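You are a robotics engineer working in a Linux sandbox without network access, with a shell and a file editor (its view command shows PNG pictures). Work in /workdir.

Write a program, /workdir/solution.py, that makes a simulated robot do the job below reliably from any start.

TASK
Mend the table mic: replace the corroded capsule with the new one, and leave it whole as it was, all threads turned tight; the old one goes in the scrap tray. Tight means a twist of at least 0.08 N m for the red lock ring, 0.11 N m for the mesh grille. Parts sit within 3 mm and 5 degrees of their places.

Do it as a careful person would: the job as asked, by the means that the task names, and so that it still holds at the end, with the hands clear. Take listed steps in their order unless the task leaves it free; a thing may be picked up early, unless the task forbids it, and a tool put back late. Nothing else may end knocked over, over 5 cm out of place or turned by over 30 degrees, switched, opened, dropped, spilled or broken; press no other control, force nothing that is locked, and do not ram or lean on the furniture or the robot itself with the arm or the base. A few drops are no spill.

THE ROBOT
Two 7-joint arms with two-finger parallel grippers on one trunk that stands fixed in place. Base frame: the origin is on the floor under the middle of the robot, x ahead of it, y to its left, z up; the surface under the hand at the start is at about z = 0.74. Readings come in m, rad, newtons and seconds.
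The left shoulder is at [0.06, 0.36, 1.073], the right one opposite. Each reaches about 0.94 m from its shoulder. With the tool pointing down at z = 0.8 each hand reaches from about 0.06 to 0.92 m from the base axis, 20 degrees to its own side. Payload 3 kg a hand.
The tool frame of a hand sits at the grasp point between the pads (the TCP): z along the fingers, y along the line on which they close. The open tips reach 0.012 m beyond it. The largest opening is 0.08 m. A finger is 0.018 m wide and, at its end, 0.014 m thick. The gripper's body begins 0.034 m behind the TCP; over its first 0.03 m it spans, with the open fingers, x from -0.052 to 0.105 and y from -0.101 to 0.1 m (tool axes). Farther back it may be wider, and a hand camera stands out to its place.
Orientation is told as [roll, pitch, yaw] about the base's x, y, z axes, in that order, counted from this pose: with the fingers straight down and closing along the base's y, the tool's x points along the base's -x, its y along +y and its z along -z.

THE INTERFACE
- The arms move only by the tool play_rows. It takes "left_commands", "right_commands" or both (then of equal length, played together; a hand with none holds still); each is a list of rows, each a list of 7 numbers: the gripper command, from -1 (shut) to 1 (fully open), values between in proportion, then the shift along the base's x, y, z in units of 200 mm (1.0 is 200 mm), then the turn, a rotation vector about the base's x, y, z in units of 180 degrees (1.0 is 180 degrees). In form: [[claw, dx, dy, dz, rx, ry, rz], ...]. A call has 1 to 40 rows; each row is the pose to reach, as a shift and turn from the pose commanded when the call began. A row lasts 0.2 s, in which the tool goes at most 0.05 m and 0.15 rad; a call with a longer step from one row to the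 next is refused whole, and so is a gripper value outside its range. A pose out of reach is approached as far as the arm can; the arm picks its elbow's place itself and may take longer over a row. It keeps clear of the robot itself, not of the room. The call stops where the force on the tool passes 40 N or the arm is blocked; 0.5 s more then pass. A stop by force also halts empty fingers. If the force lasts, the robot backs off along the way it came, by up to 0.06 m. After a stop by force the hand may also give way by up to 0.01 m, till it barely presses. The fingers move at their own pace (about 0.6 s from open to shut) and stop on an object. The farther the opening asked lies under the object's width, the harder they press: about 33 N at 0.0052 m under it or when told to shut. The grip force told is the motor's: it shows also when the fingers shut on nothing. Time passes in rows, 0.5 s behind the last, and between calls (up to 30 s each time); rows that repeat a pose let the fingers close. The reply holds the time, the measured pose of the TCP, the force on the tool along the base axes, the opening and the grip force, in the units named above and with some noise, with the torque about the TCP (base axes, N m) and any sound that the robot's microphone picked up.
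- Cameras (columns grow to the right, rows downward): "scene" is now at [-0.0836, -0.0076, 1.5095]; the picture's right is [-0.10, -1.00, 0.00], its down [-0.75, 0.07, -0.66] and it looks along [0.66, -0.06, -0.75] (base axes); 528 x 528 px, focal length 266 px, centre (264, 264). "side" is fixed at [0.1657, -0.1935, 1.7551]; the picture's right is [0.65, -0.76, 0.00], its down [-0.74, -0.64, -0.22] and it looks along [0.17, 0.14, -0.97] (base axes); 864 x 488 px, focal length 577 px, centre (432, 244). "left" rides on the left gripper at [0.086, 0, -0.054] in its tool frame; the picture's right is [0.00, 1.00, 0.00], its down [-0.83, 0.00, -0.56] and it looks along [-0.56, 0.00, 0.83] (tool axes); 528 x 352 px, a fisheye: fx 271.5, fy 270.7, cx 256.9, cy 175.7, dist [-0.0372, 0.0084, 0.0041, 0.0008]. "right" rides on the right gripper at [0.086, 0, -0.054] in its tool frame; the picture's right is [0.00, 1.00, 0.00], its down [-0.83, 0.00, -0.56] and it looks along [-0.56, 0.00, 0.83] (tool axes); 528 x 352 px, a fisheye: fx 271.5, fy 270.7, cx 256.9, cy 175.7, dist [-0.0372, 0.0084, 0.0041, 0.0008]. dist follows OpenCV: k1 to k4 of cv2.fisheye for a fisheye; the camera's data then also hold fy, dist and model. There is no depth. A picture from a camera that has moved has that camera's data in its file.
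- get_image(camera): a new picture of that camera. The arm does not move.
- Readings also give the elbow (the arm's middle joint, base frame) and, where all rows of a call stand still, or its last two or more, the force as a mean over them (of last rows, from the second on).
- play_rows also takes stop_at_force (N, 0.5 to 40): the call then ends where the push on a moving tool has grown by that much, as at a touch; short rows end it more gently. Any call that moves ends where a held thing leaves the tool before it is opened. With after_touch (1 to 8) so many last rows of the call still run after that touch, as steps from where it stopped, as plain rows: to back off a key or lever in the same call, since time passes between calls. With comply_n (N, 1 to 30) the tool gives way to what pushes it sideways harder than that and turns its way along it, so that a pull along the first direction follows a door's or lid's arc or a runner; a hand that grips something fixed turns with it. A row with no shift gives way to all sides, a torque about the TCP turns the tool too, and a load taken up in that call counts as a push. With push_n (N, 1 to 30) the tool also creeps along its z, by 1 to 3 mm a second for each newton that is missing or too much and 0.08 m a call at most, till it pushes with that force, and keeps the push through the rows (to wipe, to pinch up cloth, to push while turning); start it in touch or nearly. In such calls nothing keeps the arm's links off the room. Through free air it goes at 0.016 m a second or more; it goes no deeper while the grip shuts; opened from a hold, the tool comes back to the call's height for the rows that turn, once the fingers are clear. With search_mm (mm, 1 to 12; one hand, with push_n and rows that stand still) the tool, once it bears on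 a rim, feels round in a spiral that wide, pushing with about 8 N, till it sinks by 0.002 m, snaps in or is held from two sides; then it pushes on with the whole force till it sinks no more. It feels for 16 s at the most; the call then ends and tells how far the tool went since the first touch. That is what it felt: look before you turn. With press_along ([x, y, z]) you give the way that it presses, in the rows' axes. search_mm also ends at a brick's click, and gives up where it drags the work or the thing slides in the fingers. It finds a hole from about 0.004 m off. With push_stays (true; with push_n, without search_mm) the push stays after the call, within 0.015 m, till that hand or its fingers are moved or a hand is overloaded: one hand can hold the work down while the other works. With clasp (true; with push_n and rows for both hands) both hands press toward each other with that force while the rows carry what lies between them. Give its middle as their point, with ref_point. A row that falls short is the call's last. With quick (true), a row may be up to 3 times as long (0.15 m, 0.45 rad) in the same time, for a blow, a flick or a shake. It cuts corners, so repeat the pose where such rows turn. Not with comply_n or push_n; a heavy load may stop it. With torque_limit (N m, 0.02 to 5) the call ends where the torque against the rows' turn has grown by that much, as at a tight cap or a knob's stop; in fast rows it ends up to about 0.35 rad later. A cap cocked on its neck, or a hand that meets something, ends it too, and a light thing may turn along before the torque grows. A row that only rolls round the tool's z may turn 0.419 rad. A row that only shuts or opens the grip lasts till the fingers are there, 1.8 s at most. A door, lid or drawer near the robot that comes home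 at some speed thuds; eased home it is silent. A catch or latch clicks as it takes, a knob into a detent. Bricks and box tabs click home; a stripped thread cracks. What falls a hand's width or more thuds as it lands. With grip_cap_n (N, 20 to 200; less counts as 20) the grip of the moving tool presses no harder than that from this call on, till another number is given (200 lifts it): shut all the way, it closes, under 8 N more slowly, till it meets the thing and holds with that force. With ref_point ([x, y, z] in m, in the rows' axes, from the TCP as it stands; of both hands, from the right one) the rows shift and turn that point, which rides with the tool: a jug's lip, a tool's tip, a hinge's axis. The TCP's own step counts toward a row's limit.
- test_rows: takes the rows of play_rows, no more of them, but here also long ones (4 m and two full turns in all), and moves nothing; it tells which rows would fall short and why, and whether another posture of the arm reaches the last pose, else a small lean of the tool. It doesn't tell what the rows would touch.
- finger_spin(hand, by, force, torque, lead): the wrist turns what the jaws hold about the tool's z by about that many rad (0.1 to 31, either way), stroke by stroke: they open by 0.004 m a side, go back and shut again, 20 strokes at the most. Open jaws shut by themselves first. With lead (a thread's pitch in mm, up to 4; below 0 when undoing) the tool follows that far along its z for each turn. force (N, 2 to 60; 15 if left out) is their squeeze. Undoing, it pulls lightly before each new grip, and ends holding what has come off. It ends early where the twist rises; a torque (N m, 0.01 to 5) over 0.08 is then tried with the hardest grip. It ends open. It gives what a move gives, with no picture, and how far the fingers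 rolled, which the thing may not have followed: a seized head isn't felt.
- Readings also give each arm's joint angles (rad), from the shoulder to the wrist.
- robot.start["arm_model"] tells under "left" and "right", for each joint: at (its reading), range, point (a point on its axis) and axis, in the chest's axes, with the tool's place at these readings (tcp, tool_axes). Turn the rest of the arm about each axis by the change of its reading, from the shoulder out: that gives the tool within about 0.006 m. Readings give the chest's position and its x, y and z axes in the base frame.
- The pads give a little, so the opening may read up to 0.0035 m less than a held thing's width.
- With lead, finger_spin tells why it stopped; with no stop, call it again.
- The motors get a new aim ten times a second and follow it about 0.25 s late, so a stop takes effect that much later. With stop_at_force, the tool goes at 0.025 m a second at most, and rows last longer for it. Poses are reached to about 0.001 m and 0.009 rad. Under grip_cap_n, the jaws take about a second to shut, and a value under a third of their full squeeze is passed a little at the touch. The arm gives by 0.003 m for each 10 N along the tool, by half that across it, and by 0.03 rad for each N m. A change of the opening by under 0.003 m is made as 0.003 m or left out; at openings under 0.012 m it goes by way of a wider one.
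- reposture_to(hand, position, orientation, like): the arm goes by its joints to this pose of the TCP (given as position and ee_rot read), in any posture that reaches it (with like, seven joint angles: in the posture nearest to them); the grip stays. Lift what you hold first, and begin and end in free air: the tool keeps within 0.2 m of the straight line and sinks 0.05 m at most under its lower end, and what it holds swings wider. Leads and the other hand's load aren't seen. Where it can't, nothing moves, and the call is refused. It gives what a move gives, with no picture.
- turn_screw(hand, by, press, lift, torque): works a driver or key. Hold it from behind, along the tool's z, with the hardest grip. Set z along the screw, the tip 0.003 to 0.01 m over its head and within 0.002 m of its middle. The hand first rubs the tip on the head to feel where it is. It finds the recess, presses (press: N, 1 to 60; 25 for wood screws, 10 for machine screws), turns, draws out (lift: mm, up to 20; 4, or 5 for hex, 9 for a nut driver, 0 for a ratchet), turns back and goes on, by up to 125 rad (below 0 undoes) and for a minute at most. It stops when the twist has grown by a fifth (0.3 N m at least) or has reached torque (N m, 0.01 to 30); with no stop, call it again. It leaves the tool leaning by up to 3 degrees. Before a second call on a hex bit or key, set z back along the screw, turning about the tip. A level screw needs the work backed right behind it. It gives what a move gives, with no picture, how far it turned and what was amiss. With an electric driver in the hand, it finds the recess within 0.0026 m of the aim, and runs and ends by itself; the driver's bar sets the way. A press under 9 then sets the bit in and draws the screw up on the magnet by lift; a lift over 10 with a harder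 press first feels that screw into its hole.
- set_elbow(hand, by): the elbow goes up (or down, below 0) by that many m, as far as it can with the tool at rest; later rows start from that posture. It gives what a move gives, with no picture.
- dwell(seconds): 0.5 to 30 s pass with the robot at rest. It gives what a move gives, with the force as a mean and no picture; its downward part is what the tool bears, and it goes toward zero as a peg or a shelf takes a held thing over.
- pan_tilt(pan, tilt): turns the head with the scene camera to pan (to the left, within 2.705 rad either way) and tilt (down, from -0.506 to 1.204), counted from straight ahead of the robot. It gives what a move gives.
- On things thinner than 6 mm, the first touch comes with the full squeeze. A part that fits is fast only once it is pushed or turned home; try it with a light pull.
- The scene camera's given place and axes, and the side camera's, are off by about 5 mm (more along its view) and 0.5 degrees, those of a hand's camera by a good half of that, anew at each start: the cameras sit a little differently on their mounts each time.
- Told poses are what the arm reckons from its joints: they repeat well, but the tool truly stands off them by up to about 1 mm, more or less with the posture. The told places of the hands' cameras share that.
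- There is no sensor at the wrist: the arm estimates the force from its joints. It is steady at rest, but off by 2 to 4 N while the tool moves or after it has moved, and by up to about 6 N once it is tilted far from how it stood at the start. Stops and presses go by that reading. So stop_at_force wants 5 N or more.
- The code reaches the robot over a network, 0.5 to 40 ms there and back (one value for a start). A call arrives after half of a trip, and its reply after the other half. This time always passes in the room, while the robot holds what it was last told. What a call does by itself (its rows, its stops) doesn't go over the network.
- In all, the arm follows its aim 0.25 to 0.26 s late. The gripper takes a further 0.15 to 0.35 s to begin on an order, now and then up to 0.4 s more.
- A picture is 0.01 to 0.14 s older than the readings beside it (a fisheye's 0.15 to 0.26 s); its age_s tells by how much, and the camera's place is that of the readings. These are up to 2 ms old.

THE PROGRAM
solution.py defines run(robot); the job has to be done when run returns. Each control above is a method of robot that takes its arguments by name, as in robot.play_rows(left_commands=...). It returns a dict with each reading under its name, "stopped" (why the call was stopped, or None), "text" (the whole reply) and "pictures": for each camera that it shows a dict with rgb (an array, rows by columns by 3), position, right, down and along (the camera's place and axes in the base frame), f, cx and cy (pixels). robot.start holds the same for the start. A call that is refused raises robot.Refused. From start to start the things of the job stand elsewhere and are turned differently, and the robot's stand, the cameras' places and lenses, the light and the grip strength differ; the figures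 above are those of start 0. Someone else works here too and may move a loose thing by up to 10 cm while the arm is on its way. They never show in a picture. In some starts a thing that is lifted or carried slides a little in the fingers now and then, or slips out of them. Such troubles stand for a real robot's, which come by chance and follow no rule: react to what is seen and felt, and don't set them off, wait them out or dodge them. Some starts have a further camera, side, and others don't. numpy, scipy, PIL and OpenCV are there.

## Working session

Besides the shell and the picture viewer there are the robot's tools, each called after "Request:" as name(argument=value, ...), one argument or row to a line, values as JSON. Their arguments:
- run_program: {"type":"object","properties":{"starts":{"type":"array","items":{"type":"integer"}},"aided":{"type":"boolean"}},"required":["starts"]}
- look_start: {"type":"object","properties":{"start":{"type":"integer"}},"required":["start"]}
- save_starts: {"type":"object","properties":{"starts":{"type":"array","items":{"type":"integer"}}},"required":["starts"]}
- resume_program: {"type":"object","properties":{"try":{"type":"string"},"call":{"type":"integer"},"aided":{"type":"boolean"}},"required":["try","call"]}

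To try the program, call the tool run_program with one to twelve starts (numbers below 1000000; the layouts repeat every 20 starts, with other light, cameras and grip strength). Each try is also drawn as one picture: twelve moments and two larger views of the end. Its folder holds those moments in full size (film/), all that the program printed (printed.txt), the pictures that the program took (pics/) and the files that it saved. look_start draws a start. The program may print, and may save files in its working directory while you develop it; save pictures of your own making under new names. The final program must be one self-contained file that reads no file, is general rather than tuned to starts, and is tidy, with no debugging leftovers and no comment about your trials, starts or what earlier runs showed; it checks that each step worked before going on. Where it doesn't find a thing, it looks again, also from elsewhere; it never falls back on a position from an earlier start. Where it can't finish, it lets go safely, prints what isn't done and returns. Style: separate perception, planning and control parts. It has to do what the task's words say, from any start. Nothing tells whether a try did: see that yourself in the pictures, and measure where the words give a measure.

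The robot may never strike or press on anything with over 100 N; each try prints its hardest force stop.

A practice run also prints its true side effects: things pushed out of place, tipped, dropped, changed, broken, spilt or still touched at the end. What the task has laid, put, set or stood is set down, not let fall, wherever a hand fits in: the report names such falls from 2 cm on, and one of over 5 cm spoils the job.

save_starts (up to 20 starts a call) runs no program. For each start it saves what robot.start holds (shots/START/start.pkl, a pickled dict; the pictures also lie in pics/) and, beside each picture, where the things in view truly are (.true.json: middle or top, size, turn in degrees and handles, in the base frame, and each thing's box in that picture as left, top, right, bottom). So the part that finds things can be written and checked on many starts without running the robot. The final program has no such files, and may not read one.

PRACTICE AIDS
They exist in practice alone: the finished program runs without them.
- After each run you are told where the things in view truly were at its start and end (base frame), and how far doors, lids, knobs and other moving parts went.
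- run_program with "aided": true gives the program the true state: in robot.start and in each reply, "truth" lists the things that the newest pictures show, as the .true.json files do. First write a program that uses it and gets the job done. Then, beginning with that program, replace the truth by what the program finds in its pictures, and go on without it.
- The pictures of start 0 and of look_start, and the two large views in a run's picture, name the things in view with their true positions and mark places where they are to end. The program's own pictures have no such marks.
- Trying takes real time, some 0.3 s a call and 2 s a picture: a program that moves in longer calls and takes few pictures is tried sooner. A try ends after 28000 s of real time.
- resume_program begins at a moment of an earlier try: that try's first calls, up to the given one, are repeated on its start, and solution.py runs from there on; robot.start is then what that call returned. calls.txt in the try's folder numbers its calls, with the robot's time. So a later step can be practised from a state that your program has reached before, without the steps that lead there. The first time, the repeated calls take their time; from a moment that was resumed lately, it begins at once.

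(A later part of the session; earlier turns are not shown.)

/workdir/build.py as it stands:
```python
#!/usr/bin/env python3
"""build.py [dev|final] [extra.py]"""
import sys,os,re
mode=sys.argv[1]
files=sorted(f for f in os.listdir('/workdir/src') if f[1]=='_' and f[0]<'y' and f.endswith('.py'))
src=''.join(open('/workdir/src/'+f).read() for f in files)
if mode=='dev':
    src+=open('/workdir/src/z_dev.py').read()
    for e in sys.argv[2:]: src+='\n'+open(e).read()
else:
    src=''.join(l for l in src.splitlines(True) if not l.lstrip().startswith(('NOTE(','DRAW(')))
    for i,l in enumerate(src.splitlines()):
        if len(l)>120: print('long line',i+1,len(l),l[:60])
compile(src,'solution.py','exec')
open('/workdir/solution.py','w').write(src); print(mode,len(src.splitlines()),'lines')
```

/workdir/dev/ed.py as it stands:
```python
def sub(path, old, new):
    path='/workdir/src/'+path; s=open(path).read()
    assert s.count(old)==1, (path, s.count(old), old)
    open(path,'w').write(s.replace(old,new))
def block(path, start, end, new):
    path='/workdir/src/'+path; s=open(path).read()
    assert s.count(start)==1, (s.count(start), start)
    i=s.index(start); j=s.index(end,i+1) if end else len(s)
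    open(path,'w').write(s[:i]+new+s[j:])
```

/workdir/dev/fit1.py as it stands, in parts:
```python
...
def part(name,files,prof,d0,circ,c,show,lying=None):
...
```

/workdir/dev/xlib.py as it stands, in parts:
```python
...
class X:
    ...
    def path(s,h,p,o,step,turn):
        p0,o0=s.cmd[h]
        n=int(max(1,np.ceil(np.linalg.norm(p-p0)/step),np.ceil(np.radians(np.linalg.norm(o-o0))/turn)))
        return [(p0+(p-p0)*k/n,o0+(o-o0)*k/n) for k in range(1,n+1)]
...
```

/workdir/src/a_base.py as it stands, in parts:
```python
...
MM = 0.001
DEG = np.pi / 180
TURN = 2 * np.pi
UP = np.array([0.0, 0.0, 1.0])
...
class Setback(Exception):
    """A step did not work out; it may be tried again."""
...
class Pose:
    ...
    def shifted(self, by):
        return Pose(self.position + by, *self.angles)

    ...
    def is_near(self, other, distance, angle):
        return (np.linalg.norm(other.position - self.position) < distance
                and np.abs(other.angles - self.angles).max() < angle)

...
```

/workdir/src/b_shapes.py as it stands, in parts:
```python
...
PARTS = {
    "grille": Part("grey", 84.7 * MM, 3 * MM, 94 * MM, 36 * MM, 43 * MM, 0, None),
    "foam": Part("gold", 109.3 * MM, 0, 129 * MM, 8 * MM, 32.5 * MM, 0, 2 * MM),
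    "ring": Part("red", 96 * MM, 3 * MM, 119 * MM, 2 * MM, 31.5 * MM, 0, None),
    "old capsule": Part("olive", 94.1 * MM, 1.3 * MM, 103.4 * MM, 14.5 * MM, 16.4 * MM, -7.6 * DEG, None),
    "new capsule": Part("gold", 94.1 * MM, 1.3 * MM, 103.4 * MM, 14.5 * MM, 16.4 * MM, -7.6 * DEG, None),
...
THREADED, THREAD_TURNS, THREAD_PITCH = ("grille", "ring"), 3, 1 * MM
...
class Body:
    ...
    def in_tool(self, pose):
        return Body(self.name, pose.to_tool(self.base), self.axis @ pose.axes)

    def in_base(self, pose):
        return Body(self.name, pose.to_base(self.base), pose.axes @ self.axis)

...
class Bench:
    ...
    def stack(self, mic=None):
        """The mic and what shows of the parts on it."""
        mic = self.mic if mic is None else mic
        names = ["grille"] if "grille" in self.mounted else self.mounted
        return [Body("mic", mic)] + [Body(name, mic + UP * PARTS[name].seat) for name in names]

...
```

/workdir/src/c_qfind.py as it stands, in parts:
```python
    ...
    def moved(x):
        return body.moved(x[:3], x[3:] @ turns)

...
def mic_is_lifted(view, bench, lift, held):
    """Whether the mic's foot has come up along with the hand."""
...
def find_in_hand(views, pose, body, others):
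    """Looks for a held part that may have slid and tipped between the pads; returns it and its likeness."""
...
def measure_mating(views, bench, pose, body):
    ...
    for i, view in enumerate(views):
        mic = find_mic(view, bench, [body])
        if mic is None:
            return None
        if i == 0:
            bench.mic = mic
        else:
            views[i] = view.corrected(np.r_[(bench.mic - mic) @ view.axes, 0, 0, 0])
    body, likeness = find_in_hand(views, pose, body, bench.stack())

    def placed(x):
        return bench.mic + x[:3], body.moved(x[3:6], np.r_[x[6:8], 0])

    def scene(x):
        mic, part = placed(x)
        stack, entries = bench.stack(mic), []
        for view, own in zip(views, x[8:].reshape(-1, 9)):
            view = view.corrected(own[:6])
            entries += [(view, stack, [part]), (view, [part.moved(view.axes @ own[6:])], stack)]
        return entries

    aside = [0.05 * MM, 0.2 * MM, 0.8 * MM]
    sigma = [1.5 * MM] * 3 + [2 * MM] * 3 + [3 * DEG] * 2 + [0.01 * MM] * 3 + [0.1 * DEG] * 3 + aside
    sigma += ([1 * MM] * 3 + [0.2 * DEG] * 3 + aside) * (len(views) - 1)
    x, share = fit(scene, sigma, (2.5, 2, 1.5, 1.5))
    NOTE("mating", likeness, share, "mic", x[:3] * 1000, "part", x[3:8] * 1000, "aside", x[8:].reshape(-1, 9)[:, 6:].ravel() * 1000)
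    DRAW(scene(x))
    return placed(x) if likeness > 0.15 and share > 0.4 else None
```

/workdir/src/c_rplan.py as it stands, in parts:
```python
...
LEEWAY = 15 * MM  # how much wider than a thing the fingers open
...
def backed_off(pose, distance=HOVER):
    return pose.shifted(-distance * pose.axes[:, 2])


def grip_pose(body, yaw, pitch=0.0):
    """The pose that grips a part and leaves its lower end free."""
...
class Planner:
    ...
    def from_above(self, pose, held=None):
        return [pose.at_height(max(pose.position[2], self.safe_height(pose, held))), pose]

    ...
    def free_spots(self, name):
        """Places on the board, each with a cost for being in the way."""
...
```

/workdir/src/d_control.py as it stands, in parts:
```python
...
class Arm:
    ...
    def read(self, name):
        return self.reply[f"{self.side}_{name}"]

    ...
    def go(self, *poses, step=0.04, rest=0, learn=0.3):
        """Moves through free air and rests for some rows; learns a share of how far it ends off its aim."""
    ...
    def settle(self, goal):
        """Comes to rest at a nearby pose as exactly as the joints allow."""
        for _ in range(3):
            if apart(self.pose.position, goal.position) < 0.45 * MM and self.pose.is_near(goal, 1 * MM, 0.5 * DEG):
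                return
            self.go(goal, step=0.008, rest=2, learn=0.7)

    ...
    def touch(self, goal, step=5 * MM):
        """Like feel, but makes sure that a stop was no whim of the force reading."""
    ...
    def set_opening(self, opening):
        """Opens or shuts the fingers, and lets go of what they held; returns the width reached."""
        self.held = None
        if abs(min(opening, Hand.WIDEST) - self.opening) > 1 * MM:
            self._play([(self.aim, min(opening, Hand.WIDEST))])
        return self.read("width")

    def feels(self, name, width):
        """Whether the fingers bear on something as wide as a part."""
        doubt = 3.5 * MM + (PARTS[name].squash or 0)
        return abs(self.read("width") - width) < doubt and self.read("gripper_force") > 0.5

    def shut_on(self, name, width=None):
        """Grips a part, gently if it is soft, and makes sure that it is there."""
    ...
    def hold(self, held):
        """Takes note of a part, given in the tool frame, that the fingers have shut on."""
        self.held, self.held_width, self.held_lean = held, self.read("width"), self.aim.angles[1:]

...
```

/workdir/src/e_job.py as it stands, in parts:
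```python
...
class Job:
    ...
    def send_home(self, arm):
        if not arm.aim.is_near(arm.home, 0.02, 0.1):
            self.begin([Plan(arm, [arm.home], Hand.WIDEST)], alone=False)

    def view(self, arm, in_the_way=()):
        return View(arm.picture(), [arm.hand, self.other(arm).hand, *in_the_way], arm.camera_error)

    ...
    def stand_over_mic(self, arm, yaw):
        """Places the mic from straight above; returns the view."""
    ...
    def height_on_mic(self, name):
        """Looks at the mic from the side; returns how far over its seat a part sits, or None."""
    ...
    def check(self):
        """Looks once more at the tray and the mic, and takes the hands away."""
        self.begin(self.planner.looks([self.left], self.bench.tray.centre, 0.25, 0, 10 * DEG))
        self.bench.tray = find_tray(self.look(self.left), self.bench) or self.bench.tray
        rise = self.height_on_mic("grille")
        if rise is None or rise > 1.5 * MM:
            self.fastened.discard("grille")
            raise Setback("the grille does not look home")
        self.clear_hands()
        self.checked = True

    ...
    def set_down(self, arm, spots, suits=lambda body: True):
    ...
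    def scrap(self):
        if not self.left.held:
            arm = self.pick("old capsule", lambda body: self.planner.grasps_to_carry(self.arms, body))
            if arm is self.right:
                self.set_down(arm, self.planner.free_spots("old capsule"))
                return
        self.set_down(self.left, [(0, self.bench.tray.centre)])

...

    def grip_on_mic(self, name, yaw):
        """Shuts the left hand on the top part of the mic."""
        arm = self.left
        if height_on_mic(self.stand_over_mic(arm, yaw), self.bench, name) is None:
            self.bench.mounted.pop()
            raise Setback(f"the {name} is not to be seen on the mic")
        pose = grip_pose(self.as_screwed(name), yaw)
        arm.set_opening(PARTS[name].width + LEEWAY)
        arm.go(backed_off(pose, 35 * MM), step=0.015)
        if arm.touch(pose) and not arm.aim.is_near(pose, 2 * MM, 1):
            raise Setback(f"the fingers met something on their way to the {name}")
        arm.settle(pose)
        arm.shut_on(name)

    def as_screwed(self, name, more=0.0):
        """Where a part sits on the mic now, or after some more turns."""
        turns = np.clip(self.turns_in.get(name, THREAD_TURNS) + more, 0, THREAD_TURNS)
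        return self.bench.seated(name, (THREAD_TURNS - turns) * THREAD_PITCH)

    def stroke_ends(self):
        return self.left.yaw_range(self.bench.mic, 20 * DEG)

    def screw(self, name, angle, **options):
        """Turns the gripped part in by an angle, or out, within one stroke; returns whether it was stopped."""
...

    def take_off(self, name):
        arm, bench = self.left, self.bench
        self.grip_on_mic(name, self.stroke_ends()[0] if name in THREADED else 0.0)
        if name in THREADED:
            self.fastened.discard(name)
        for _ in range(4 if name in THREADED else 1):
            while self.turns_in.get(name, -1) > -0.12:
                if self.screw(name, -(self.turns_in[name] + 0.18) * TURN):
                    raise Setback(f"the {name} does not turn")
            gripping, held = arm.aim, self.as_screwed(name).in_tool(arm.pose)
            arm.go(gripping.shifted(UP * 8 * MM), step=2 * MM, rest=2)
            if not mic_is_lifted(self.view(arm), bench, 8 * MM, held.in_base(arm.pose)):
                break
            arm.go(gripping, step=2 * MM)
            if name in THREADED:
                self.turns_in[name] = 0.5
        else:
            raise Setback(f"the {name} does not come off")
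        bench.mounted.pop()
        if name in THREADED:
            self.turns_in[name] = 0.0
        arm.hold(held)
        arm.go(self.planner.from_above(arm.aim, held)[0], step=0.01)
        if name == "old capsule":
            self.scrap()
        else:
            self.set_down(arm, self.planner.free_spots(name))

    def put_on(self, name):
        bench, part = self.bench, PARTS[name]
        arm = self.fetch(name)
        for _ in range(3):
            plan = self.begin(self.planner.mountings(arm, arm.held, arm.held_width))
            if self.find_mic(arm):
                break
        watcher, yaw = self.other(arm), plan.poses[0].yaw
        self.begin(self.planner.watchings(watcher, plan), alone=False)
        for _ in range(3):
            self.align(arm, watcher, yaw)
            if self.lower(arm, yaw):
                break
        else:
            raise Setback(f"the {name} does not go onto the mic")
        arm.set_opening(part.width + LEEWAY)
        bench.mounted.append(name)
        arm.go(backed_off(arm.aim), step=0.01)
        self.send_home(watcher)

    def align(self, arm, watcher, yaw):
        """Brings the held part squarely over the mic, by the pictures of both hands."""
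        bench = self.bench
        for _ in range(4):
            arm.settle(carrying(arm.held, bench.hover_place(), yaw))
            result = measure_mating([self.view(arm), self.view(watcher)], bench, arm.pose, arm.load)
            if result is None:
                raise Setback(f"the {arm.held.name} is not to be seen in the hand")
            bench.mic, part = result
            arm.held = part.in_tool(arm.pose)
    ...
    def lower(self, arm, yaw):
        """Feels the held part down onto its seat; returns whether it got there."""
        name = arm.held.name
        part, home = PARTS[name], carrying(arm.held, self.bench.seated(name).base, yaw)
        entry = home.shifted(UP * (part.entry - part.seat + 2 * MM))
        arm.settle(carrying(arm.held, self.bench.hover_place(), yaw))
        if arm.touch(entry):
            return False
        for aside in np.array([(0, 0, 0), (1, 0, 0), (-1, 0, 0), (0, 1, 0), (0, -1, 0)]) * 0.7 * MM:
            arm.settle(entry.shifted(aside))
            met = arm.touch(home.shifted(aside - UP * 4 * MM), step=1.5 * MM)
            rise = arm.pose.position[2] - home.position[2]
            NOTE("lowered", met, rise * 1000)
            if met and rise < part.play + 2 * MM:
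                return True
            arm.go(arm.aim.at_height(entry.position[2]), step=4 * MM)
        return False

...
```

```bash
cd /workdir && grep -v "^nest\|^mic 0\|^foam 0\|^grille 0" runs/019_start102/log.txt | cut -c1-190 | sed 's/; the commanded pose.*//'
```

```text
===== put_on ['foam']
#286 478.3 l 11 [0.2699, 0.0233, 0.8247] [-179.9, 0.1, -0.2] F [-0.24, 0.22, 1.0] Tz 0.12 w 0.0469 g 0.1   
#287 479.0 l 1 [0.2699, 0.0233, 0.8248] [-179.9, 0.1, -0.1] F [-0.43, 0.54, 1.17] Tz 0.11 w 0.0469 g 0.1   
#288 pic x039 left 
      T yellow foam liner [0.271, 0.022, 0.764] yaw -90.0 tilt 0
      T mesh grille [0.431, -0.005, 0.783] yaw -140.0 tilt 0
      T corroded capsule [0.473, 0.193, 0.771] yaw -87.0 tilt 0
      T table mic [0.324, -0.14, 0.8] yaw -93.0 tilt 0
      T scrap tray [0.475, 0.185, 0.76] yaw -90.0 tilt 0
#290 481.0 l 3 [0.2708, 0.023, 0.8247] [-179.9, 0.1, -0.2] F [-0.18, 0.17, 0.29] Tz 0.08 w 0.0469 g 0.1   
#291 483.9 l 12 [0.271, 0.0231, 0.77] [-179.9, 0.1, -0.2] F [-1.1, 0.4, 1.6] Tz 0.05 w 0.0469 g 0.0 {'stop_at_force': 7.0}  
#292 485.2 l 1 [0.2711, 0.0231, 0.7699] [-179.9, 0.2, -0.1] F [-1.31, 0.74, 0.83] Tz 0.05 w 0.0302 g 3.8   
#293 486.1 l 2 [0.2711, 0.0231, 0.7699] [-179.9, 0.2, -0.1] F [-1.28, 0.78, 0.67] Tz 0.07 w 0.0296 g 1.9   
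#294 488.4 l 9 [0.2712, 0.0234, 0.9215] [-179.9, 0.2, -0.1] F [0.3, 0.1, -0.8] Tz -0.05 w 0.0296 g 1.6   
#296 494.3 l 27 [0.3224, -0.1425, 0.911] [-0.3, 0.1, 0.1] F [0.01, -0.44, 0.08] Tz 0.04 w 0.0296 g 1.5   
#297 pic x040 left 
      T yellow foam liner [0.323, -0.142, 0.906] yaw 90.0 tilt 0
      T new capsule [0.324, -0.14, 0.86] yaw -57.0 tilt 0
      T red lock ring [0.324, -0.14, 0.852] yaw -135.0 tilt 0
#299 499.4 r 20 [0.4059, -0.2809, 0.9486] [120.0, -42.0, -0.4] F [0.92, -0.69, 1.71] Tz -0.22 w 0.08 g 0.0   
#300 500.6 l 3 [0.325, -0.14, 0.9111] [-0.3, 0.1, 0.1] F [-0.69, -0.41, 0.05] Tz -0.09 w 0.0296 g 1.7   
#301 501.7 l 3 [0.3252, -0.1389, 0.9113] [0.2, 0.1, 0.1] F [-0.07, -0.21, 0.38] Tz -0.07 w 0.0296 g 1.4   
#302 502.8 l 3 [0.3251, -0.1389, 0.9112] [0.2, 0.1, 0.1] F [-0.06, -0.21, 0.37] Tz -0.05 w 0.0296 g 1.7   
#303 pic x041 left 
      T yellow foam liner [0.326, -0.139, 0.906] yaw 91.0 tilt 0
#304 pic x042 right 
mating 0.659 0.743 mic [ 0.168 -0.166 -0.005] part [ -0.229  -0.097  -0.446 -37.191  32.666] aside [ 0.     0.006  0.024  0.001 -0.006  0.016]
   CHECK part-mic est [  1.765   0.707 156.647] true [  2.   1. 157.] tilt 2.922 0
#305 504.7 l 3 [0.3231, -0.1402, 0.9115] [-0.2, 2.2, 1.8] F [0.04, -0.52, -0.09] Tz -0.05 w 0.0296 g 0.9   
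#306 505.8 l 3 [0.3236, -0.1395, 0.9104] [0.2, 2.1, 2.2] F [-0.59, 1.53, -0.22] Tz -0.09 w 0.0296 g 0.9   
#307 pic x043 left 
      T yellow foam liner [0.324, -0.139, 0.905] yaw 91.0 tilt 3
#308 pic x044 right 
mating 0.681 0.740 mic [ 0.21  -0.071  0.055] part [ -0.029   0.164   0.258 -24.241   9.562] aside [ 0.001  0.02  -0.016  0.001 -0.009  0.055]
   CHECK part-mic est [ -0.086   0.225 155.891] true [  0.   1. 156.] tilt 1.386 3
#309 507.7 l 3 [0.3236, -0.1396, 0.9105] [0.3, 1.8, 3.5] F [-0.4, 0.52, 0.78] Tz -0.1 w 0.0296 g 1.9   
#310 508.6 l 2 [0.3235, -0.1397, 0.9008] [-0.2, 1.8, 3.5] F [-1.3, 1.1, 0.4] Tz 0.0 w 0.0296 g 1.3 {'stop_at_force': 7.0}  
#311 510.2 l 18 [0.3239, -0.1406, 0.8976] [-0.2, 1.8, 3.4] F [0.3, -1.5, -0.2] Tz 0.01 w 0.0296 g 2.1 {'stop_at_force': 7.0} ["stopped in row 6 (left hand): the force on the tool changed by 
#312 514.1 l 16 [0.3241, -0.1404, 0.8777] [0.3, 1.6, 3.5] F [-0.4, -2.7, -1.1] Tz 0.14 w 0.0298 g 2.0 {'stop_at_force': 7.0} ["stopped in row 16 (left hand): the force on the tool changed by
#313 515.0 l 2 [0.3238, -0.1403, 0.8774] [0.3, 1.4, 3.3] F [1.2, -2.2, 5.6] Tz 0.11 w 0.0298 g 1.9 {'stop_at_force': 7.0}  
lowered False -1.518
#314 517.7 l 7 [0.3231, -0.1384, 0.9013] [-0.2, 1.5, 3.5] F [-0.7, -0.5, -2.4] Tz 0.03 w 0.0333 g 17.4   
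#315 518.8 l 3 [0.3242, -0.1387, 0.9012] [-0.2, 1.5, 3.5] F [-1.46, 0.21, -0.75] Tz -0.02 w 0.0333 g 17.0   
#316 519.9 l 3 [0.3236, -0.1398, 0.9011] [0.1, 1.9, 3.6] F [-0.28, -0.69, -1.4] Tz -0.06 w 0.0333 g 17.4   
#317 521.0 l 3 [0.3248, -0.1399, 0.9003] [0.1, 1.9, 3.6] F [-0.04, -0.41, -1.16] Tz -0.05 w 0.0333 g 17.4   
#318 522.4 l 17 [0.3248, -0.14, 0.898] [0.1, 1.9, 3.6] F [0.2, -0.4, 1.9] Tz -0.04 w 0.0333 g 17.4 {'stop_at_force': 7.0} ["stopped in row 5 (left hand): the force on the tool changed by as 
#319 526.4 l 16 [0.3239, -0.1403, 0.8784] [0.2, 1.4, 3.6] F [-0.7, 0.0, 1.2] Tz 0.14 w 0.0331 g 16.1 {'stop_at_force': 7.0} ["stopped in row 16 (left hand): the force on the tool changed by 
#320 527.7 l 3 [0.3241, -0.1401, 0.8785] [0.1, 1.8, 3.5] F [-0.1, -0.3, 1.8] Tz 0.11 w 0.0331 g 16.0 {'stop_at_force': 7.0} ["stopped in row 3 (left hand): the force on the tool changed by a
lowered True -0.418
#321 528.8 l 1 [0.3241, -0.1401, 0.8784] [0.1, 1.8, 3.5] F [-0.09, -0.49, 1.43] Tz 0.12 w 0.0481 g 0.2   
#322 530.5 l 6 [0.3258, -0.1429, 0.9333] [0.1, 1.8, 3.5] F [-1.4, 0.6, -1.1] Tz -0.11 w 0.0481 g 0.0   
#324 535.4 r 22 [0.4201, -0.5098, 1.0935] [0.1, -0.3, -0.2] F [0.34, 1.16, -0.74] Tz -0.12 w 0.08 g 0.0   
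===== put_on ['grille']
#326 538.0 l 10 [0.4307, -0.0032, 0.8527] [0.0, 0.1, -0.1] F [0.05, -0.29, 0.12] Tz 0.15 w 0.0481 g 0.0   
#327 538.9 l 1 [0.4307, -0.0032, 0.8527] [0.0, 0.1, -0.1] F [0.46, -0.39, -0.23] Tz 0.14 w 0.0591 g 0.0   
#328 pic x045 left 
      T yellow foam liner [0.324, -0.14, 0.874] yaw 92.0 tilt 0
old capsule 0.476 0.868 [(0.41, [-0.0, -0.0, 1.0]), (0.41, [0.0, 0.0, 1.0]), (0.13, [0.7, 0.7, -0.1]), (0.11, [-0.5, -0.8, -0.1])]
#329 test_rows every row is in reach cpu 1.4
#330 541.4 l 3 [0.4322, -0.0036, 0.8527] [0.0, 0.1, -0.1] F [-1.01, 0.18, -1.13] Tz 0.13 w 0.0591 g 0.0   
#331 544.3 l 12 [0.4323, -0.0045, 0.7977] [0.0, 0.1, -0.1] F [0.1, 0.7, 2.5] Tz 0.12 w 0.0591 g 0.1 {'stop_at_force': 7.0}  
#332 545.8 l 1 [0.4322, -0.0036, 0.7978] [0.0, 0.1, -0.1] F [-0.16, -0.14, 0.48] Tz 0.08 w 0.0428 g 33.7   
#333 548.3 l 10 [0.4318, -0.0033, 0.9597] [0.0, 0.1, -0.1] F [0.8, 0.2, -1.6] Tz -0.07 w 0.0428 g 34.0   
#335 550.6 l 9 [0.325, -0.1396, 0.9489] [-0.4, 0.0, 0.0] F [-0.26, -0.01, 0.17] Tz -0.05 w 0.0428 g 33.7   
#336 pic x046 left 
      T mesh grille [0.324, -0.14, 0.934] yaw -140.0 tilt 0
#338 555.5 r 20 [0.4054, -0.2807, 0.9587] [120.0, -41.9, -0.3] F [1.86, -1.19, 0.84] Tz -0.15 w 0.08 g 0.0   
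#339 556.6 l 3 [0.3249, -0.1387, 0.9488] [0.1, 0.0, 0.0] F [0.17, -0.68, 0.01] Tz 0.1 w 0.0428 g 33.3   
#340 pic x047 left 
#341 pic x048 right 
mating 0.470 0.772 mic [ 0.382  0.245 -0.229] part [-0.058  0.372  0.149 -0.506 -1.33 ] aside [ 0.    -0.004  0.137  0.     0.011 -0.02 ]
   CHECK part-mic est [ -0.288   0.614 186.37 ] true [  0.   1. 185.] tilt 0.137 0
#342 559.0 l 3 [0.325, -0.1392, 0.9486] [0.1, 0.0, 0.0] F [-0.06, -0.52, -0.7] Tz 0.05 w 0.0428 g 33.8   cpu 1.3
#343 561.9 l 12 [0.3254, -0.1393, 0.8927] [-0.4, 0.0, 0.1] F [-0.9, 0.5, 0.1] Tz 0.03 w 0.0428 g 33.3 {'stop_at_force': 7.0}  
#344 564.3 l 11 [0.3251, -0.14, 0.8857] [-0.4, 0.0, 0.2] F [-1.2, -0.7, 0.7] Tz 0.11 w 0.0428 g 34.0 {'stop_at_force': 7.0} ["stopped in row 9 (left hand): the force on the tool changed by a
#345 565.6 l 6 [0.3251, -0.14, 0.8857] [-0.1, 0.0, 0.2] F [-1.5, -0.5, 1.0] Tz 0.16 w 0.0428 g 33.5 {'stop_at_force': 7.0} ["stopped in row 4 (left hand): the force on the tool changed by as
lowered True 4.436
#346 566.5 l 1 [0.3252, -0.1398, 0.8857] [-0.1, 0.1, -0.3] F [-1.15, -0.03, 1.18] Tz 0.15 w 0.0578 g 0.0   
#347 568.2 l 6 [0.3252, -0.1401, 0.9409] [-0.1, 0.1, -0.3] F [-0.7, 1.1, -2.1] Tz 0.03 w 0.0578 g 0.0   
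#349 573.1 r 22 [0.4203, -0.5102, 1.0926] [0.2, -0.1, -0.4] F [-0.29, 0.17, -0.3] Tz -0.11 w 0.08 g 0.1   
===== tighten ['grille']
#351 575.4 l 9 [0.3253, -0.139, 0.9501] [36.9, 0.3, -0.2] F [-0.48, 0.55, -0.55] Tz -0.01 w 0.0578 g 0.0   
#352 576.5 l 1 [0.3253, -0.139, 0.9501] [36.9, 0.3, -0.2] F [-0.55, 0.87, -0.41] Tz -0.01 w 0.0798 g 0.1   
#353 pic x049 left 
      T mesh grille [0.324, -0.14, 0.871] yaw -139.0 tilt 0
on mic grille 0.411 0.863 2.983 [ 0.026 -0.134  0.483]
#354 577.9 l 1 [0.3252, -0.139, 0.9501] [36.9, 0.3, -0.2] F [-0.53, 0.86, -0.42] Tz 0.0 w 0.0578 g 0.0   
#355 578.8 l 2 [0.3247, -0.1389, 0.9205] [36.9, 0.3, -0.2] F [-0.9, 0.0, 1.2] Tz 0.03 w 0.0578 g 0.1   
#356 580.7 l 7 [0.3242, -0.1388, 0.8854] [36.9, -0.1, 0.1] F [0.8, -0.6, -0.3] Tz 0.03 w 0.0578 g 0.0 {'stop_at_force': 7.0}  
#357 582.3 l 1 [0.3247, -0.1392, 0.8853] [36.9, -0.1, 0.3] F [-0.1, -0.74, -0.33] Tz 0.01 w 0.0435 g 33.8   
#358 586.4 l 18 [0.3228, -0.1385, 0.8849] [108.6, 0.0, 0.3] F [-5.7, 2.3, 3.6] Tz 0.01 w 0.0435 g 34.3 {'torque_limit': 0.35}  
#359 590.7 l 15 [0.3249, -0.1388, 0.8847] [37.5, -0.1, -0.1] F [-0.4, 0.4, 0.6] Tz 0.09 w 0.0585 g 0.0   
#360 592.3 l 1 [0.3246, -0.1391, 0.8847] [37.0, -0.1, -0.1] F [-0.65, 0.97, 0.34] Tz 0.09 w 0.0422 g 34.4   
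#361 596.4 l 18 [0.323, -0.1386, 0.8842] [109.0, -0.1, 0.0] F [-5.8, 2.2, 3.6] Tz -0.04 w 0.0422 g 33.9 {'torque_limit': 0.35}  
#362 600.8 l 15 [0.3246, -0.1383, 0.8842] [37.5, 0.1, 0.0] F [-0.7, -0.1, -1.1] Tz 0.02 w 0.0581 g 0.0   
#363 602.4 l 1 [0.3244, -0.1388, 0.8841] [37.0, 0.1, 0.1] F [-0.09, -0.44, -0.35] Tz 0.05 w 0.0435 g 33.6   
#364 606.5 l 18 [0.3231, -0.1386, 0.8834] [108.7, 0.0, 0.1] F [-2.8, 0.7, 3.7] Tz 0.11 w 0.0435 g 33.9 {'torque_limit': 0.35}  
#365 610.8 l 15 [0.3246, -0.1383, 0.883] [37.4, 0.1, -0.2] F [-0.9, 0.4, -0.7] Tz 0.13 w 0.0576 g 0.1   
#366 612.4 l 1 [0.3246, -0.1387, 0.883] [37.0, 0.1, -0.1] F [-0.32, -0.12, -1.3] Tz 0.18 w 0.0429 g 34.0   
#367 615.3 l 12 [0.3224, -0.1403, 0.8827] [-136.2, 0.1, -0.1] F [-3.3, -4.5, 2.7] Tz -0.04 w 0.0429 g 33.5 {'torque_limit': 0.35}  
#368 616.2 l 2 [0.3222, -0.1403, 0.8826] [-141.0, 0.1, -0.2] F [0.9, 1.6, 2.8] Tz 0.01 w 0.0429 g 34.1   
#369 617.1 l 2 [0.3222, -0.1402, 0.8826] [-146.2, 0.1, -0.2] F [-0.1, 1.1, 2.2] Tz 0.02 w 0.0429 g 33.5   
#370 618.1 l 2 [0.3221, -0.1401, 0.8826] [-151.0, 0.1, -0.2] F [0.8, 1.3, 2.3] Tz 0.01 w 0.0429 g 33.5   
#371 619.0 l 2 [0.3221, -0.14, 0.8826] [-155.7, 0.1, -0.2] F [0.5, 1.2, 2.5] Tz 0.07 w 0.0429 g 33.8   
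#372 619.9 l 2 [0.322, -0.1399, 0.8826] [-160.8, 0.1, -0.2] F [0.6, 0.5, 3.7] Tz 0.14 w 0.0429 g 33.7   
#373 621.0 l 1 [0.3221, -0.14, 0.8815] [-160.9, 0.1, -0.2] F [0.45, -0.34, 1.1] Tz 0.13 w 0.058 g 0.0   
twist 2.949 0.010
#374 622.6 l 1 [0.3221, -0.1399, 0.8816] [-160.9, 0.0, -0.1] F [-0.38, -0.75, 0.0] Tz 0.14 w 0.0429 g 33.8   
#375 623.5 l 2 [0.322, -0.1398, 0.8816] [-165.7, 0.0, -0.1] F [-0.9, -0.6, -0.1] Tz 0.22 w 0.0429 g 33.3   
#376 624.6 l 1 [0.3221, -0.1398, 0.8816] [-165.7, 0.0, -0.1] F [-0.65, -0.55, -0.14] Tz 0.15 w 0.058 g 0.1   
twist 2.963 0.070
#377 626.2 l 1 [0.3221, -0.1398, 0.8816] [-165.7, 0.0, -0.1] F [-0.59, -0.57, -0.09] Tz 0.14 w 0.0429 g 33.9   
#378 627.1 l 2 [0.3221, -0.1397, 0.8816] [-170.6, 0.0, -0.1] F [-0.4, 1.5, 0.9] Tz 0.25 w 0.0429 g 34.5   
#379 628.0 l 1 [0.3221, -0.1397, 0.8816] [-170.6, 0.0, -0.1] F [-0.15, 1.21, 0.89] Tz 0.13 w 0.058 g 0.0   
twist 2.977 0.120
#380 629.6 l 1 [0.3221, -0.1397, 0.8816] [-170.6, 0.0, -0.1] F [-0.33, 1.06, 0.94] Tz 0.11 w 0.0429 g 34.1   
#381 630.6 l 2 [0.3221, -0.1396, 0.8816] [-175.6, 0.0, -0.1] F [-0.6, -0.1, 0.2] Tz 0.29 w 0.0429 g 33.6   
#382 631.7 l 1 [0.3221, -0.1396, 0.8817] [-175.6, 0.0, -0.1] F [-0.32, -0.29, 0.06] Tz 0.13 w 0.058 g 0.1   
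twist 2.991 0.160
#383 633.5 l 1 [0.3221, -0.1396, 0.8816] [-175.6, 0.0, -0.1] F [-0.24, -0.33, 0.13] Tz 0.13 w 0.0429 g 33.8   
#384 634.4 l 2 [0.3221, -0.1395, 0.8816] [179.6, 0.0, -0.1] F [-0.4, 0.3, 0.0] Tz 0.32 w 0.0429 g 33.9   
#385 635.5 l 1 [0.3221, -0.1395, 0.8816] [179.0, 0.0, -0.1] F [-0.23, 0.26, 0.02] Tz 0.09 w 0.058 g 0.0   
twist 3.005 0.230
#386 636.8 l 4 [0.3224, -0.1393, 0.9364] [179.1, 0.0, -0.1] F [-1.0, -0.7, -1.8] Tz 0.06 w 0.058 g 0.1   
===== check []
#388 643.2 l 29 [0.4476, 0.1934, 0.9382] [-0.1, 9.8, -0.2] F [-0.91, -0.65, -0.95] Tz 0.08 w 0.058 g 0.0   
#389 644.5 l 1 [0.4476, 0.1934, 0.9382] [-0.1, 9.8, -0.2] F [-0.98, -0.69, -0.92] Tz 0.08 w 0.08 g 0.1   
#390 pic x050 left 
      T mesh grille [0.323, -0.14, 0.868] yaw -141.0 tilt 0
old capsule 0.563 0.750 [(0.42, [-0.0, -0.0, 1.0]), (0.42, [0.0, 0.0, 1.0]), (0.22, [0.0, 0.0, -1.0]), (0.15, [1.0, -0.1, -0.1])]
#392 648.6 l 16 [0.2837, -0.1395, 0.9579] [0.2, -20.1, -0.2] F [-1.44, 0.86, -0.57] Tz 0.11 w 0.08 g 0.1   
#393 pic x051 left 
on mic grille 0.550 0.774 0.055 [-0.022 -0.055  0.055]
#395 653.5 l 21 [0.4201, 0.5116, 1.093] [-0.1, 0.1, 0.0] F [-0.9, -0.76, 0.18] Tz -0.01 w 0.08 g 0.0   
```

```bash
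cd /workdir && cat > /tmp/e.py <<'EOF'
import sys; sys.path.insert(0,'/workdir/dev')
from ed import *
sub('d_control.py','self.read("gripper_force") > 0.5','self.read("gripper_force") > 0.35')
Q='c_qfind.py'
sub(Q,'''        return bench.mic + x[:3], body.moved(x[3:6], np.r_[x[6:8], 0])
''','''        return bench.mic + x[:3], body.moved(pose.axes @ x[3:6], x[6] * pinch + x[7] * np.cross(pinch, body.axis))
''')
sub(Q,'''    body, likeness = find_in_hand(views, pose, body, bench.stack())
''','''    body, likeness = find_in_hand(views, pose, body, bench.stack())
    pinch, trust = pose.axes[:, 1], 0.01 if PARTS[body.name].squash else 1
''')
sub(Q,'''    sigma = [1.5 * MM] * 3 + [2 * MM] * 3 + [3 * DEG] * 2 + [0.01 * MM] * 3 + [0.1 * DEG] * 3 + aside
''','''    sigma = [1.5 * MM] * 3 + [2 * MM, trust * MM, 2 * MM, 3 * DEG, trust * DEG]
    sigma += [0.01 * MM] * 3 + [0.1 * DEG] * 3 + aside
''')
J='e_job.py'
block(J,'    def grip_on_mic(','    def as_screwed(','''    def grip_on_mic(self, name, yaw):
        """Shuts the left hand on the top part of the mic; returns how far above its due place that sticks."""
        arm, bench = self.left, self.bench
        rise = height_on_mic(self.stand_over_mic(arm, yaw), bench, name)
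        if rise is None:
            bench.mounted.pop()
            raise Setback(f"the {name} is not to be seen on the mic")
        excess = rise - PARTS[name].play if rise > PARTS[name].play + 2.5 * MM else 0.0
        pose = grip_pose(self.as_screwed(name), yaw).shifted(UP * excess)
        arm.set_opening(PARTS[name].width + LEEWAY)
        arm.go(backed_off(pose, 35 * MM), step=0.015)
        if arm.touch(pose) and not arm.aim.is_near(pose, 2 * MM, 1):
            raise Setback(f"the fingers met something on their way to the {name}")
        arm.settle(pose)
        arm.shut_on(name)
        return excess

''')
block(J,'    def take_off(','    def put_on(','''    def take_off(self, name):
        arm, bench = self.left, self.bench
        excess = self.grip_on_mic(name, self.stroke_ends()[0] if name in THREADED else 0.0)
        screwed = name in THREADED and not excess
        for _ in range(4 if screwed else 1):
            while screwed and self.turns_in[name] > -0.12:
                if self.screw(name, -(self.turns_in[name] + 0.18) * TURN):
                    raise Setback(f"the {name} does not turn")
            gripping, held = arm.aim, self.as_screwed(name).moved(UP * excess).in_tool(arm.pose)
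            arm.go(gripping.shifted(UP * 8 * MM), step=2 * MM, rest=2)
            if not mic_is_lifted(self.view(arm), bench, 8 * MM, held.in_base(arm.pose)):
                break
            arm.go(gripping, step=2 * MM)
            if screwed:
                self.turns_in[name] = 0.5
        else:
            raise Setback(f"the {name} does not come off")
        bench.mounted.pop()
        if name in THREADED:
            self.turns_in[name] = 0.0
        arm.hold(held)
        arm.go(self.planner.from_above(arm.aim, held)[0], step=0.01)
        if name == "old capsule":
            self.scrap()
        else:
            self.set_down(arm, self.planner.free_spots(name))

''')
sub(J,'''        arm.go(backed_off(arm.aim), step=0.01)
        self.send_home(watcher)
''','''        arm.go(backed_off(arm.aim), step=0.01)
        rise = height_on_mic(self.view(watcher), bench, name)
        self.send_home(watcher)
        if rise is None or rise > part.play + 2.5 * MM:
            rise = self.height_on_mic(name)
        if rise is None:
            bench.mounted.pop()
            raise Setback(f"the {name} has not stayed on the mic")
        if rise > part.play + 2.5 * MM:
            self.take_off(name)
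            raise Setback(f"the {name} stuck short of its seat")
''')
sub(J,'''            if met and rise < part.play + 2 * MM:
''','''            if rise < part.play + 2.5 * MM and (met or rise > -3 * MM or part.squash):
''')
sub(J,'''            self.fastened.discard("grille")
''','''            self.fastened.discard("grille")
''')
EOF
python3 /tmp/e.py; python3 build.py dev
```

```text
dev 1857 lines
```

Request:
run_program(
  starts=[120,121,123,126,129,135],
  aided=true,
)

```text
start 120: the program ran to its end; ended at 625 s after 395 calls; force stops 0; side effects: none; picture: runs/020_start120/film.png
truly, at the start (base frame, m): new capsule middle [0.346, -0.232, 0.76], turned 147.0 degrees; mesh grille middle [0.32, -0.145, 0.868], turned -90.0 degrees; scrap tray top [0.475, 0.185, 0.753], turned -90.0 degrees; microphone leaflet middle [0.675, -0.025, 0.873], turned -90.0 degrees; scrap tray middle [0.475, 0.185, 0.76], turned -90.0 degrees; blue project board middle [0.38, -0.025, 0.75], turned -90.0 degrees; cooler swing button middle [0.677, -0.669, 0.76], slid to -0.0 (shut 0.0, open 0.001); table mic middle [0.32, -0.145, 0.8], turned -90.0 degrees; cooler cool button middle [0.648, -0.7, 0.76], slid to -0.0 (shut 0.0, open 0.001); cooler speed button middle [0.618, -0.731, 0.76], slid to -0.0 (shut 0.0, open 0.001)
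truly, at the end (base frame, m): new capsule middle [0.32, -0.147, 0.86], turned -68.0 degrees; mesh grille middle [0.32, -0.147, 0.868], turned -26.0 degrees; corroded capsule middle [0.476, 0.18, 0.771], turned -89.0 degrees; scrap tray top [0.475, 0.184, 0.753], turned -90.0 degrees; teal band t-shirt middle [0.627, 0.569, 0.776], its own corners (two of the hem, then the upper outer ends) [[0.623, 0.648, 0.745], [0.631, 0.576, 0.745], [0.529, 0.52, 0.745], [0.704, 0.624, 0.745]], the middle of its top edge [0.604, 0.485, 0.749], 21% lying open; shirt basket middle [0.618, 0.572, 0.785], turned 180.0 degrees; cooler cool button middle [0.648, -0.7, 0.76], slid to -0.0 (shut 0.0, open 0.001); cooler speed button middle [0.618, -0.731, 0.76], slid to -0.0 (shut 0.0, open 0.001); cooler swing button middle [0.677, -0.669, 0.76], slid to -0.0 (shut 0.0, open 0.001)
truly, parts that move: cooler swing button slides from 0 (shut) to 1 (open) mm: -0 at the start, -0 to -0 on the way, -0 at the end; cooler cool button slides from 0 (shut) to 1 (open) mm: -0 at the start, -0 to -0 on the way, -0 at the end; cooler speed button slides from 0 (shut) to 1 (open) mm: -0 at the start, -0 to -0 on the way, -0 at the end
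The ring is tight at 0.56 N m.
The grille is tight at 0.30 N m.
The mic is mended.

start 121: the program ran to its end; ended at 495 s after 309 calls; force stops 0; side effects: none; picture: runs/020_start121/film.png
truly, at the start (base frame, m): new capsule middle [0.601, -0.247, 0.751], turned -68.0 degrees; mesh grille middle [0.42, -0.045, 0.868], turned -90.0 degrees; scrap tray top [0.575, 0.285, 0.753], turned -90.0 degrees; table mic middle [0.42, -0.045, 0.8], turned -90.0 degrees; scrap tray middle [0.575, 0.285, 0.76], turned -90.0 degrees; microphone leaflet middle [0.775, 0.075, 0.873], turned -90.0 degrees; blue project board middle [0.48, 0.075, 0.75], turned -90.0 degrees
truly, at the end (base frame, m): yellow foam liner middle [0.427, -0.035, 0.886], turned 81.0 degrees; new capsule middle [0.422, -0.042, 0.86], turned -48.0 degrees; red lock ring middle [0.422, -0.042, 0.852], turned -14.0 degrees; mesh grille middle [0.454, 0.142, 0.783], turned -38.0 degrees; corroded capsule middle [0.577, 0.287, 0.771], turned -85.0 degrees; scrap tray top [0.575, 0.285, 0.753], turned -90.0 degrees; scrap tray middle [0.575, 0.285, 0.76], turned -90.0 degrees
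truly, parts that move: cooler swing button slides from 0 (shut) to 1 (open) mm: -0 at the start, -0 to -0 on the way, -0 at the end; seventh cooler louvre turns from 0 (shut) to 35 (open) degrees: 0 at the start, 0 to 0 on the way, 0 at the end; sixth cooler louvre turns from 0 (shut) to 35 (open) degrees: 0 at the start, 0 to 0 on the way, 0 at the end; fifth cooler louvre turns from 0 (shut) to 35 (open) degrees: 0 at the start, 0 to 0 on the way, 0 at the end; cooler cool button slides from 0 (shut) to 1 (open) mm: -0 at the start, -0 to -0 on the way, -0 at the end; cooler speed button slides from 0 (shut) to 1 (open) mm: -0 at the start, -0 to -0 on the way, -0 at the end; cooler power button slides from 0 (shut) to 1 (open) mm: -0 at the start, -0 to -0 on the way, -0 at the end
The ring is tight at 0.35 N m.
Setback: the foam slipped out of the fingers
Setback: no pose for the next step is within reach
Setback: no pose for the next step is within reach
Setback: no pose for the next step is within reach
Not done: the foam has not been fitted; the grille has not been fitted.

start 123: the program ran to its end; ended at 682 s after 431 calls; force stops 0; side effects: none; picture: runs/020_start123/film.png
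truly, at the start (base frame, m): new capsule middle [0.433, -0.1, 0.76], turned -59.0 degrees; mesh grille middle [0.32, 0.005, 0.868], turned -90.0 degrees; scrap tray top [0.475, 0.335, 0.753], turned -90.0 degrees; scrap tray middle [0.475, 0.335, 0.76], turned -90.0 degrees; microphone leaflet middle [0.675, 0.125, 0.873], turned -90.0 degrees; blue project board middle [0.38, 0.125, 0.75], turned -90.0 degrees
truly, at the end (base frame, m): new capsule middle [0.317, 0.003, 0.86], turned -54.0 degrees; mesh grille middle [0.317, 0.003, 0.868], turned -19.0 degrees; corroded capsule middle [0.471, 0.324, 0.771], turned -88.0 degrees; scrap tray top [0.475, 0.334, 0.753], turned -90.0 degrees; scrap tray middle [0.475, 0.334, 0.76], turned -90.0 degrees; cooler power button middle [0.589, -0.613, 0.76], slid to -0.0 (shut 0.0, open 0.001); cooler speed button middle [0.618, -0.582, 0.76], slid to -0.0 (shut 0.0, open 0.001); cooler cool button middle [0.648, -0.55, 0.76], slid to -0.0 (shut 0.0, open 0.001); cooler swing button middle [0.677, -0.519, 0.76], slid to -0.0 (shut 0.0, open 0.001); teal band t-shirt middle [0.628, 0.719, 0.776], its own corners (two of the hem, then the upper outer ends) [[0.623, 0.798, 0.745], [0.631, 0.726, 0.745], [0.529, 0.669, 0.745], [0.704, 0.773, 0.745]], the middle of its top edge [0.605, 0.635, 0.749], 21% lying open; shirt basket middle [0.618, 0.722, 0.785], turned 180.0 degrees
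truly, parts that move: cooler power button slides from 0 (shut) to 1 (open) mm: -0 at the start, -0 to -0 on the way, -0 at the end; cooler speed button slides from 0 (shut) to 1 (open) mm: -0 at the start, -0 to -0 on the way, -0 at the end; cooler cool button slides from 0 (shut) to 1 (open) mm: -0 at the start, -0 to -0 on the way, -0 at the end; cooler swing button slides from 0 (shut) to 1 (open) mm: -0 at the start, -0 to -0 on the way, -0 at the end
Setback: the new capsule is not to be seen in the hand
The ring is tight at 0.37 N m.
Setback: the foam slipped out of the fingers
The grille is tight at 0.20 N m.
The mic is mended.

start 126: the program ran to its end; ended at 626 s after 387 calls; force stops 0; side effects: none; picture: runs/020_start126/film.png
truly, at the start (base frame, m): new capsule middle [0.659, -0.284, 0.76], turned -43.0 degrees; mesh grille middle [0.52, -0.195, 0.868], turned -90.0 degrees; scrap tray top [0.675, 0.135, 0.753], turned -90.0 degrees; table mic middle [0.52, -0.195, 0.8], turned -90.0 degrees; blue project board middle [0.58, -0.075, 0.75], turned -90.0 degrees; scrap tray middle [0.675, 0.135, 0.76], turned -90.0 degrees
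truly, at the end (base frame, m): new capsule middle [0.519, -0.196, 0.86], turned -67.0 degrees; mesh grille middle [0.519, -0.196, 0.868], turned -37.0 degrees; corroded capsule middle [0.67, 0.128, 0.771], turned -89.0 degrees; scrap tray top [0.675, 0.135, 0.753], turned -90.0 degrees
The ring is tight at 0.48 N m.
Setback: the foam slipped out of the fingers
The grille is tight at 0.17 N m.
The mic is mended.

start 129: the program ran to its end; ended at 648 s after 416 calls; force stops 0; side effects: none; picture: runs/020_start129/film.png
truly, at the start (base frame, m): new capsule middle [0.618, -0.199, 0.76], turned -32.0 degrees; mesh grille middle [0.47, -0.045, 0.868], turned -90.0 degrees; scrap tray top [0.625, 0.285, 0.753], turned -90.0 degrees; scrap tray middle [0.625, 0.285, 0.76], turned -90.0 degrees; blue project board middle [0.53, 0.075, 0.75], turned -90.0 degrees; microphone leaflet middle [0.825, 0.075, 0.873], turned -90.0 degrees; table mic middle [0.47, -0.045, 0.8], turned -90.0 degrees
truly, at the end (base frame, m): new capsule middle [0.473, -0.041, 0.86], turned -53.0 degrees; mesh grille middle [0.473, -0.041, 0.868], turned -51.0 degrees; corroded capsule middle [0.625, 0.289, 0.771], turned -79.0 degrees; scrap tray top [0.625, 0.285, 0.753], turned -90.0 degrees
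truly, parts that move: seventh cooler louvre turns from 0 (shut) to 35 (open) degrees: 0 at the start, 0 to 0 on the way, 0 at the end; sixth cooler louvre turns from 0 (shut) to 35 (open) degrees: 0 at the start, 0 to 0 on the way, 0 at the end
The ring is tight at 0.39 N m.
The grille is tight at 0.35 N m.
The mic is mended.

start 135: the program ran to its end; ended at 791 s after 557 calls; force stops 2, the hardest at 40 N; side effects: none; picture: runs/020_start135/film.png
truly, at the start (base frame, m): new capsule middle [0.482, -0.119, 0.76], turned 161.0 degrees; mesh grille middle [0.32, -0.045, 0.868], turned -90.0 degrees; scrap tray top [0.475, 0.285, 0.753], turned -90.0 degrees; microphone leaflet middle [0.675, 0.075, 0.873], turned -90.0 degrees; scrap tray middle [0.475, 0.285, 0.76], turned -90.0 degrees; table mic middle [0.32, -0.045, 0.8], turned -90.0 degrees; blue project board middle [0.38, 0.075, 0.75], turned -90.0 degrees
truly, at the end (base frame, m): new capsule middle [0.321, -0.042, 0.86], turned -72.0 degrees; mesh grille middle [0.321, -0.042, 0.868], turned -26.0 degrees; corroded capsule middle [0.475, 0.283, 0.771], turned -88.0 degrees; scrap tray top [0.475, 0.285, 0.753], turned -90.0 degrees; cooler power button middle [0.589, -0.663, 0.76], slid to -0.0 (shut 0.0, open 0.001); cooler speed button middle [0.618, -0.631, 0.76], slid to -0.0 (shut 0.0, open 0.001); teal band t-shirt middle [0.627, 0.669, 0.776], its own corners (two of the hem, then the upper outer ends) [[0.623, 0.748, 0.745], [0.631, 0.676, 0.745], [0.529, 0.62, 0.745], [0.704, 0.724, 0.745]], the middle of its top edge [0.604, 0.585, 0.749], 21% lying open; scrap tray middle [0.475, 0.285, 0.76], turned -90.0 degrees; cooler cool button middle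 [0.648, -0.6, 0.76], slid to -0.0 (shut 0.0, open 0.001); shirt basket middle [0.618, 0.672, 0.785], turned 180.0 degrees; cooler swing button middle [0.677, -0.569, 0.76], slid to -0.0 (shut 0.0, open 0.001)
truly, parts that move: cooler power button slides from 0 (shut) to 1 (open) mm: -0 at the start, -0 to -0 on the way, -0 at the end; cooler speed button slides from 0 (shut) to 1 (open) mm: -0 at the start, -0 to -0 on the way, -0 at the end; cooler cool button slides from 0 (shut) to 1 (open) mm: -0 at the start, -0 to -0 on the way, -0 at the end; cooler swing button slides from 0 (shut) to 1 (open) mm: -0 at the start, -0 to -0 on the way, -0 at the end
Setback: the new capsule does not go onto the mic
The ring is tight at 0.41 N m.
The grille is tight at 0.19 N m.
The mic is mended.
```

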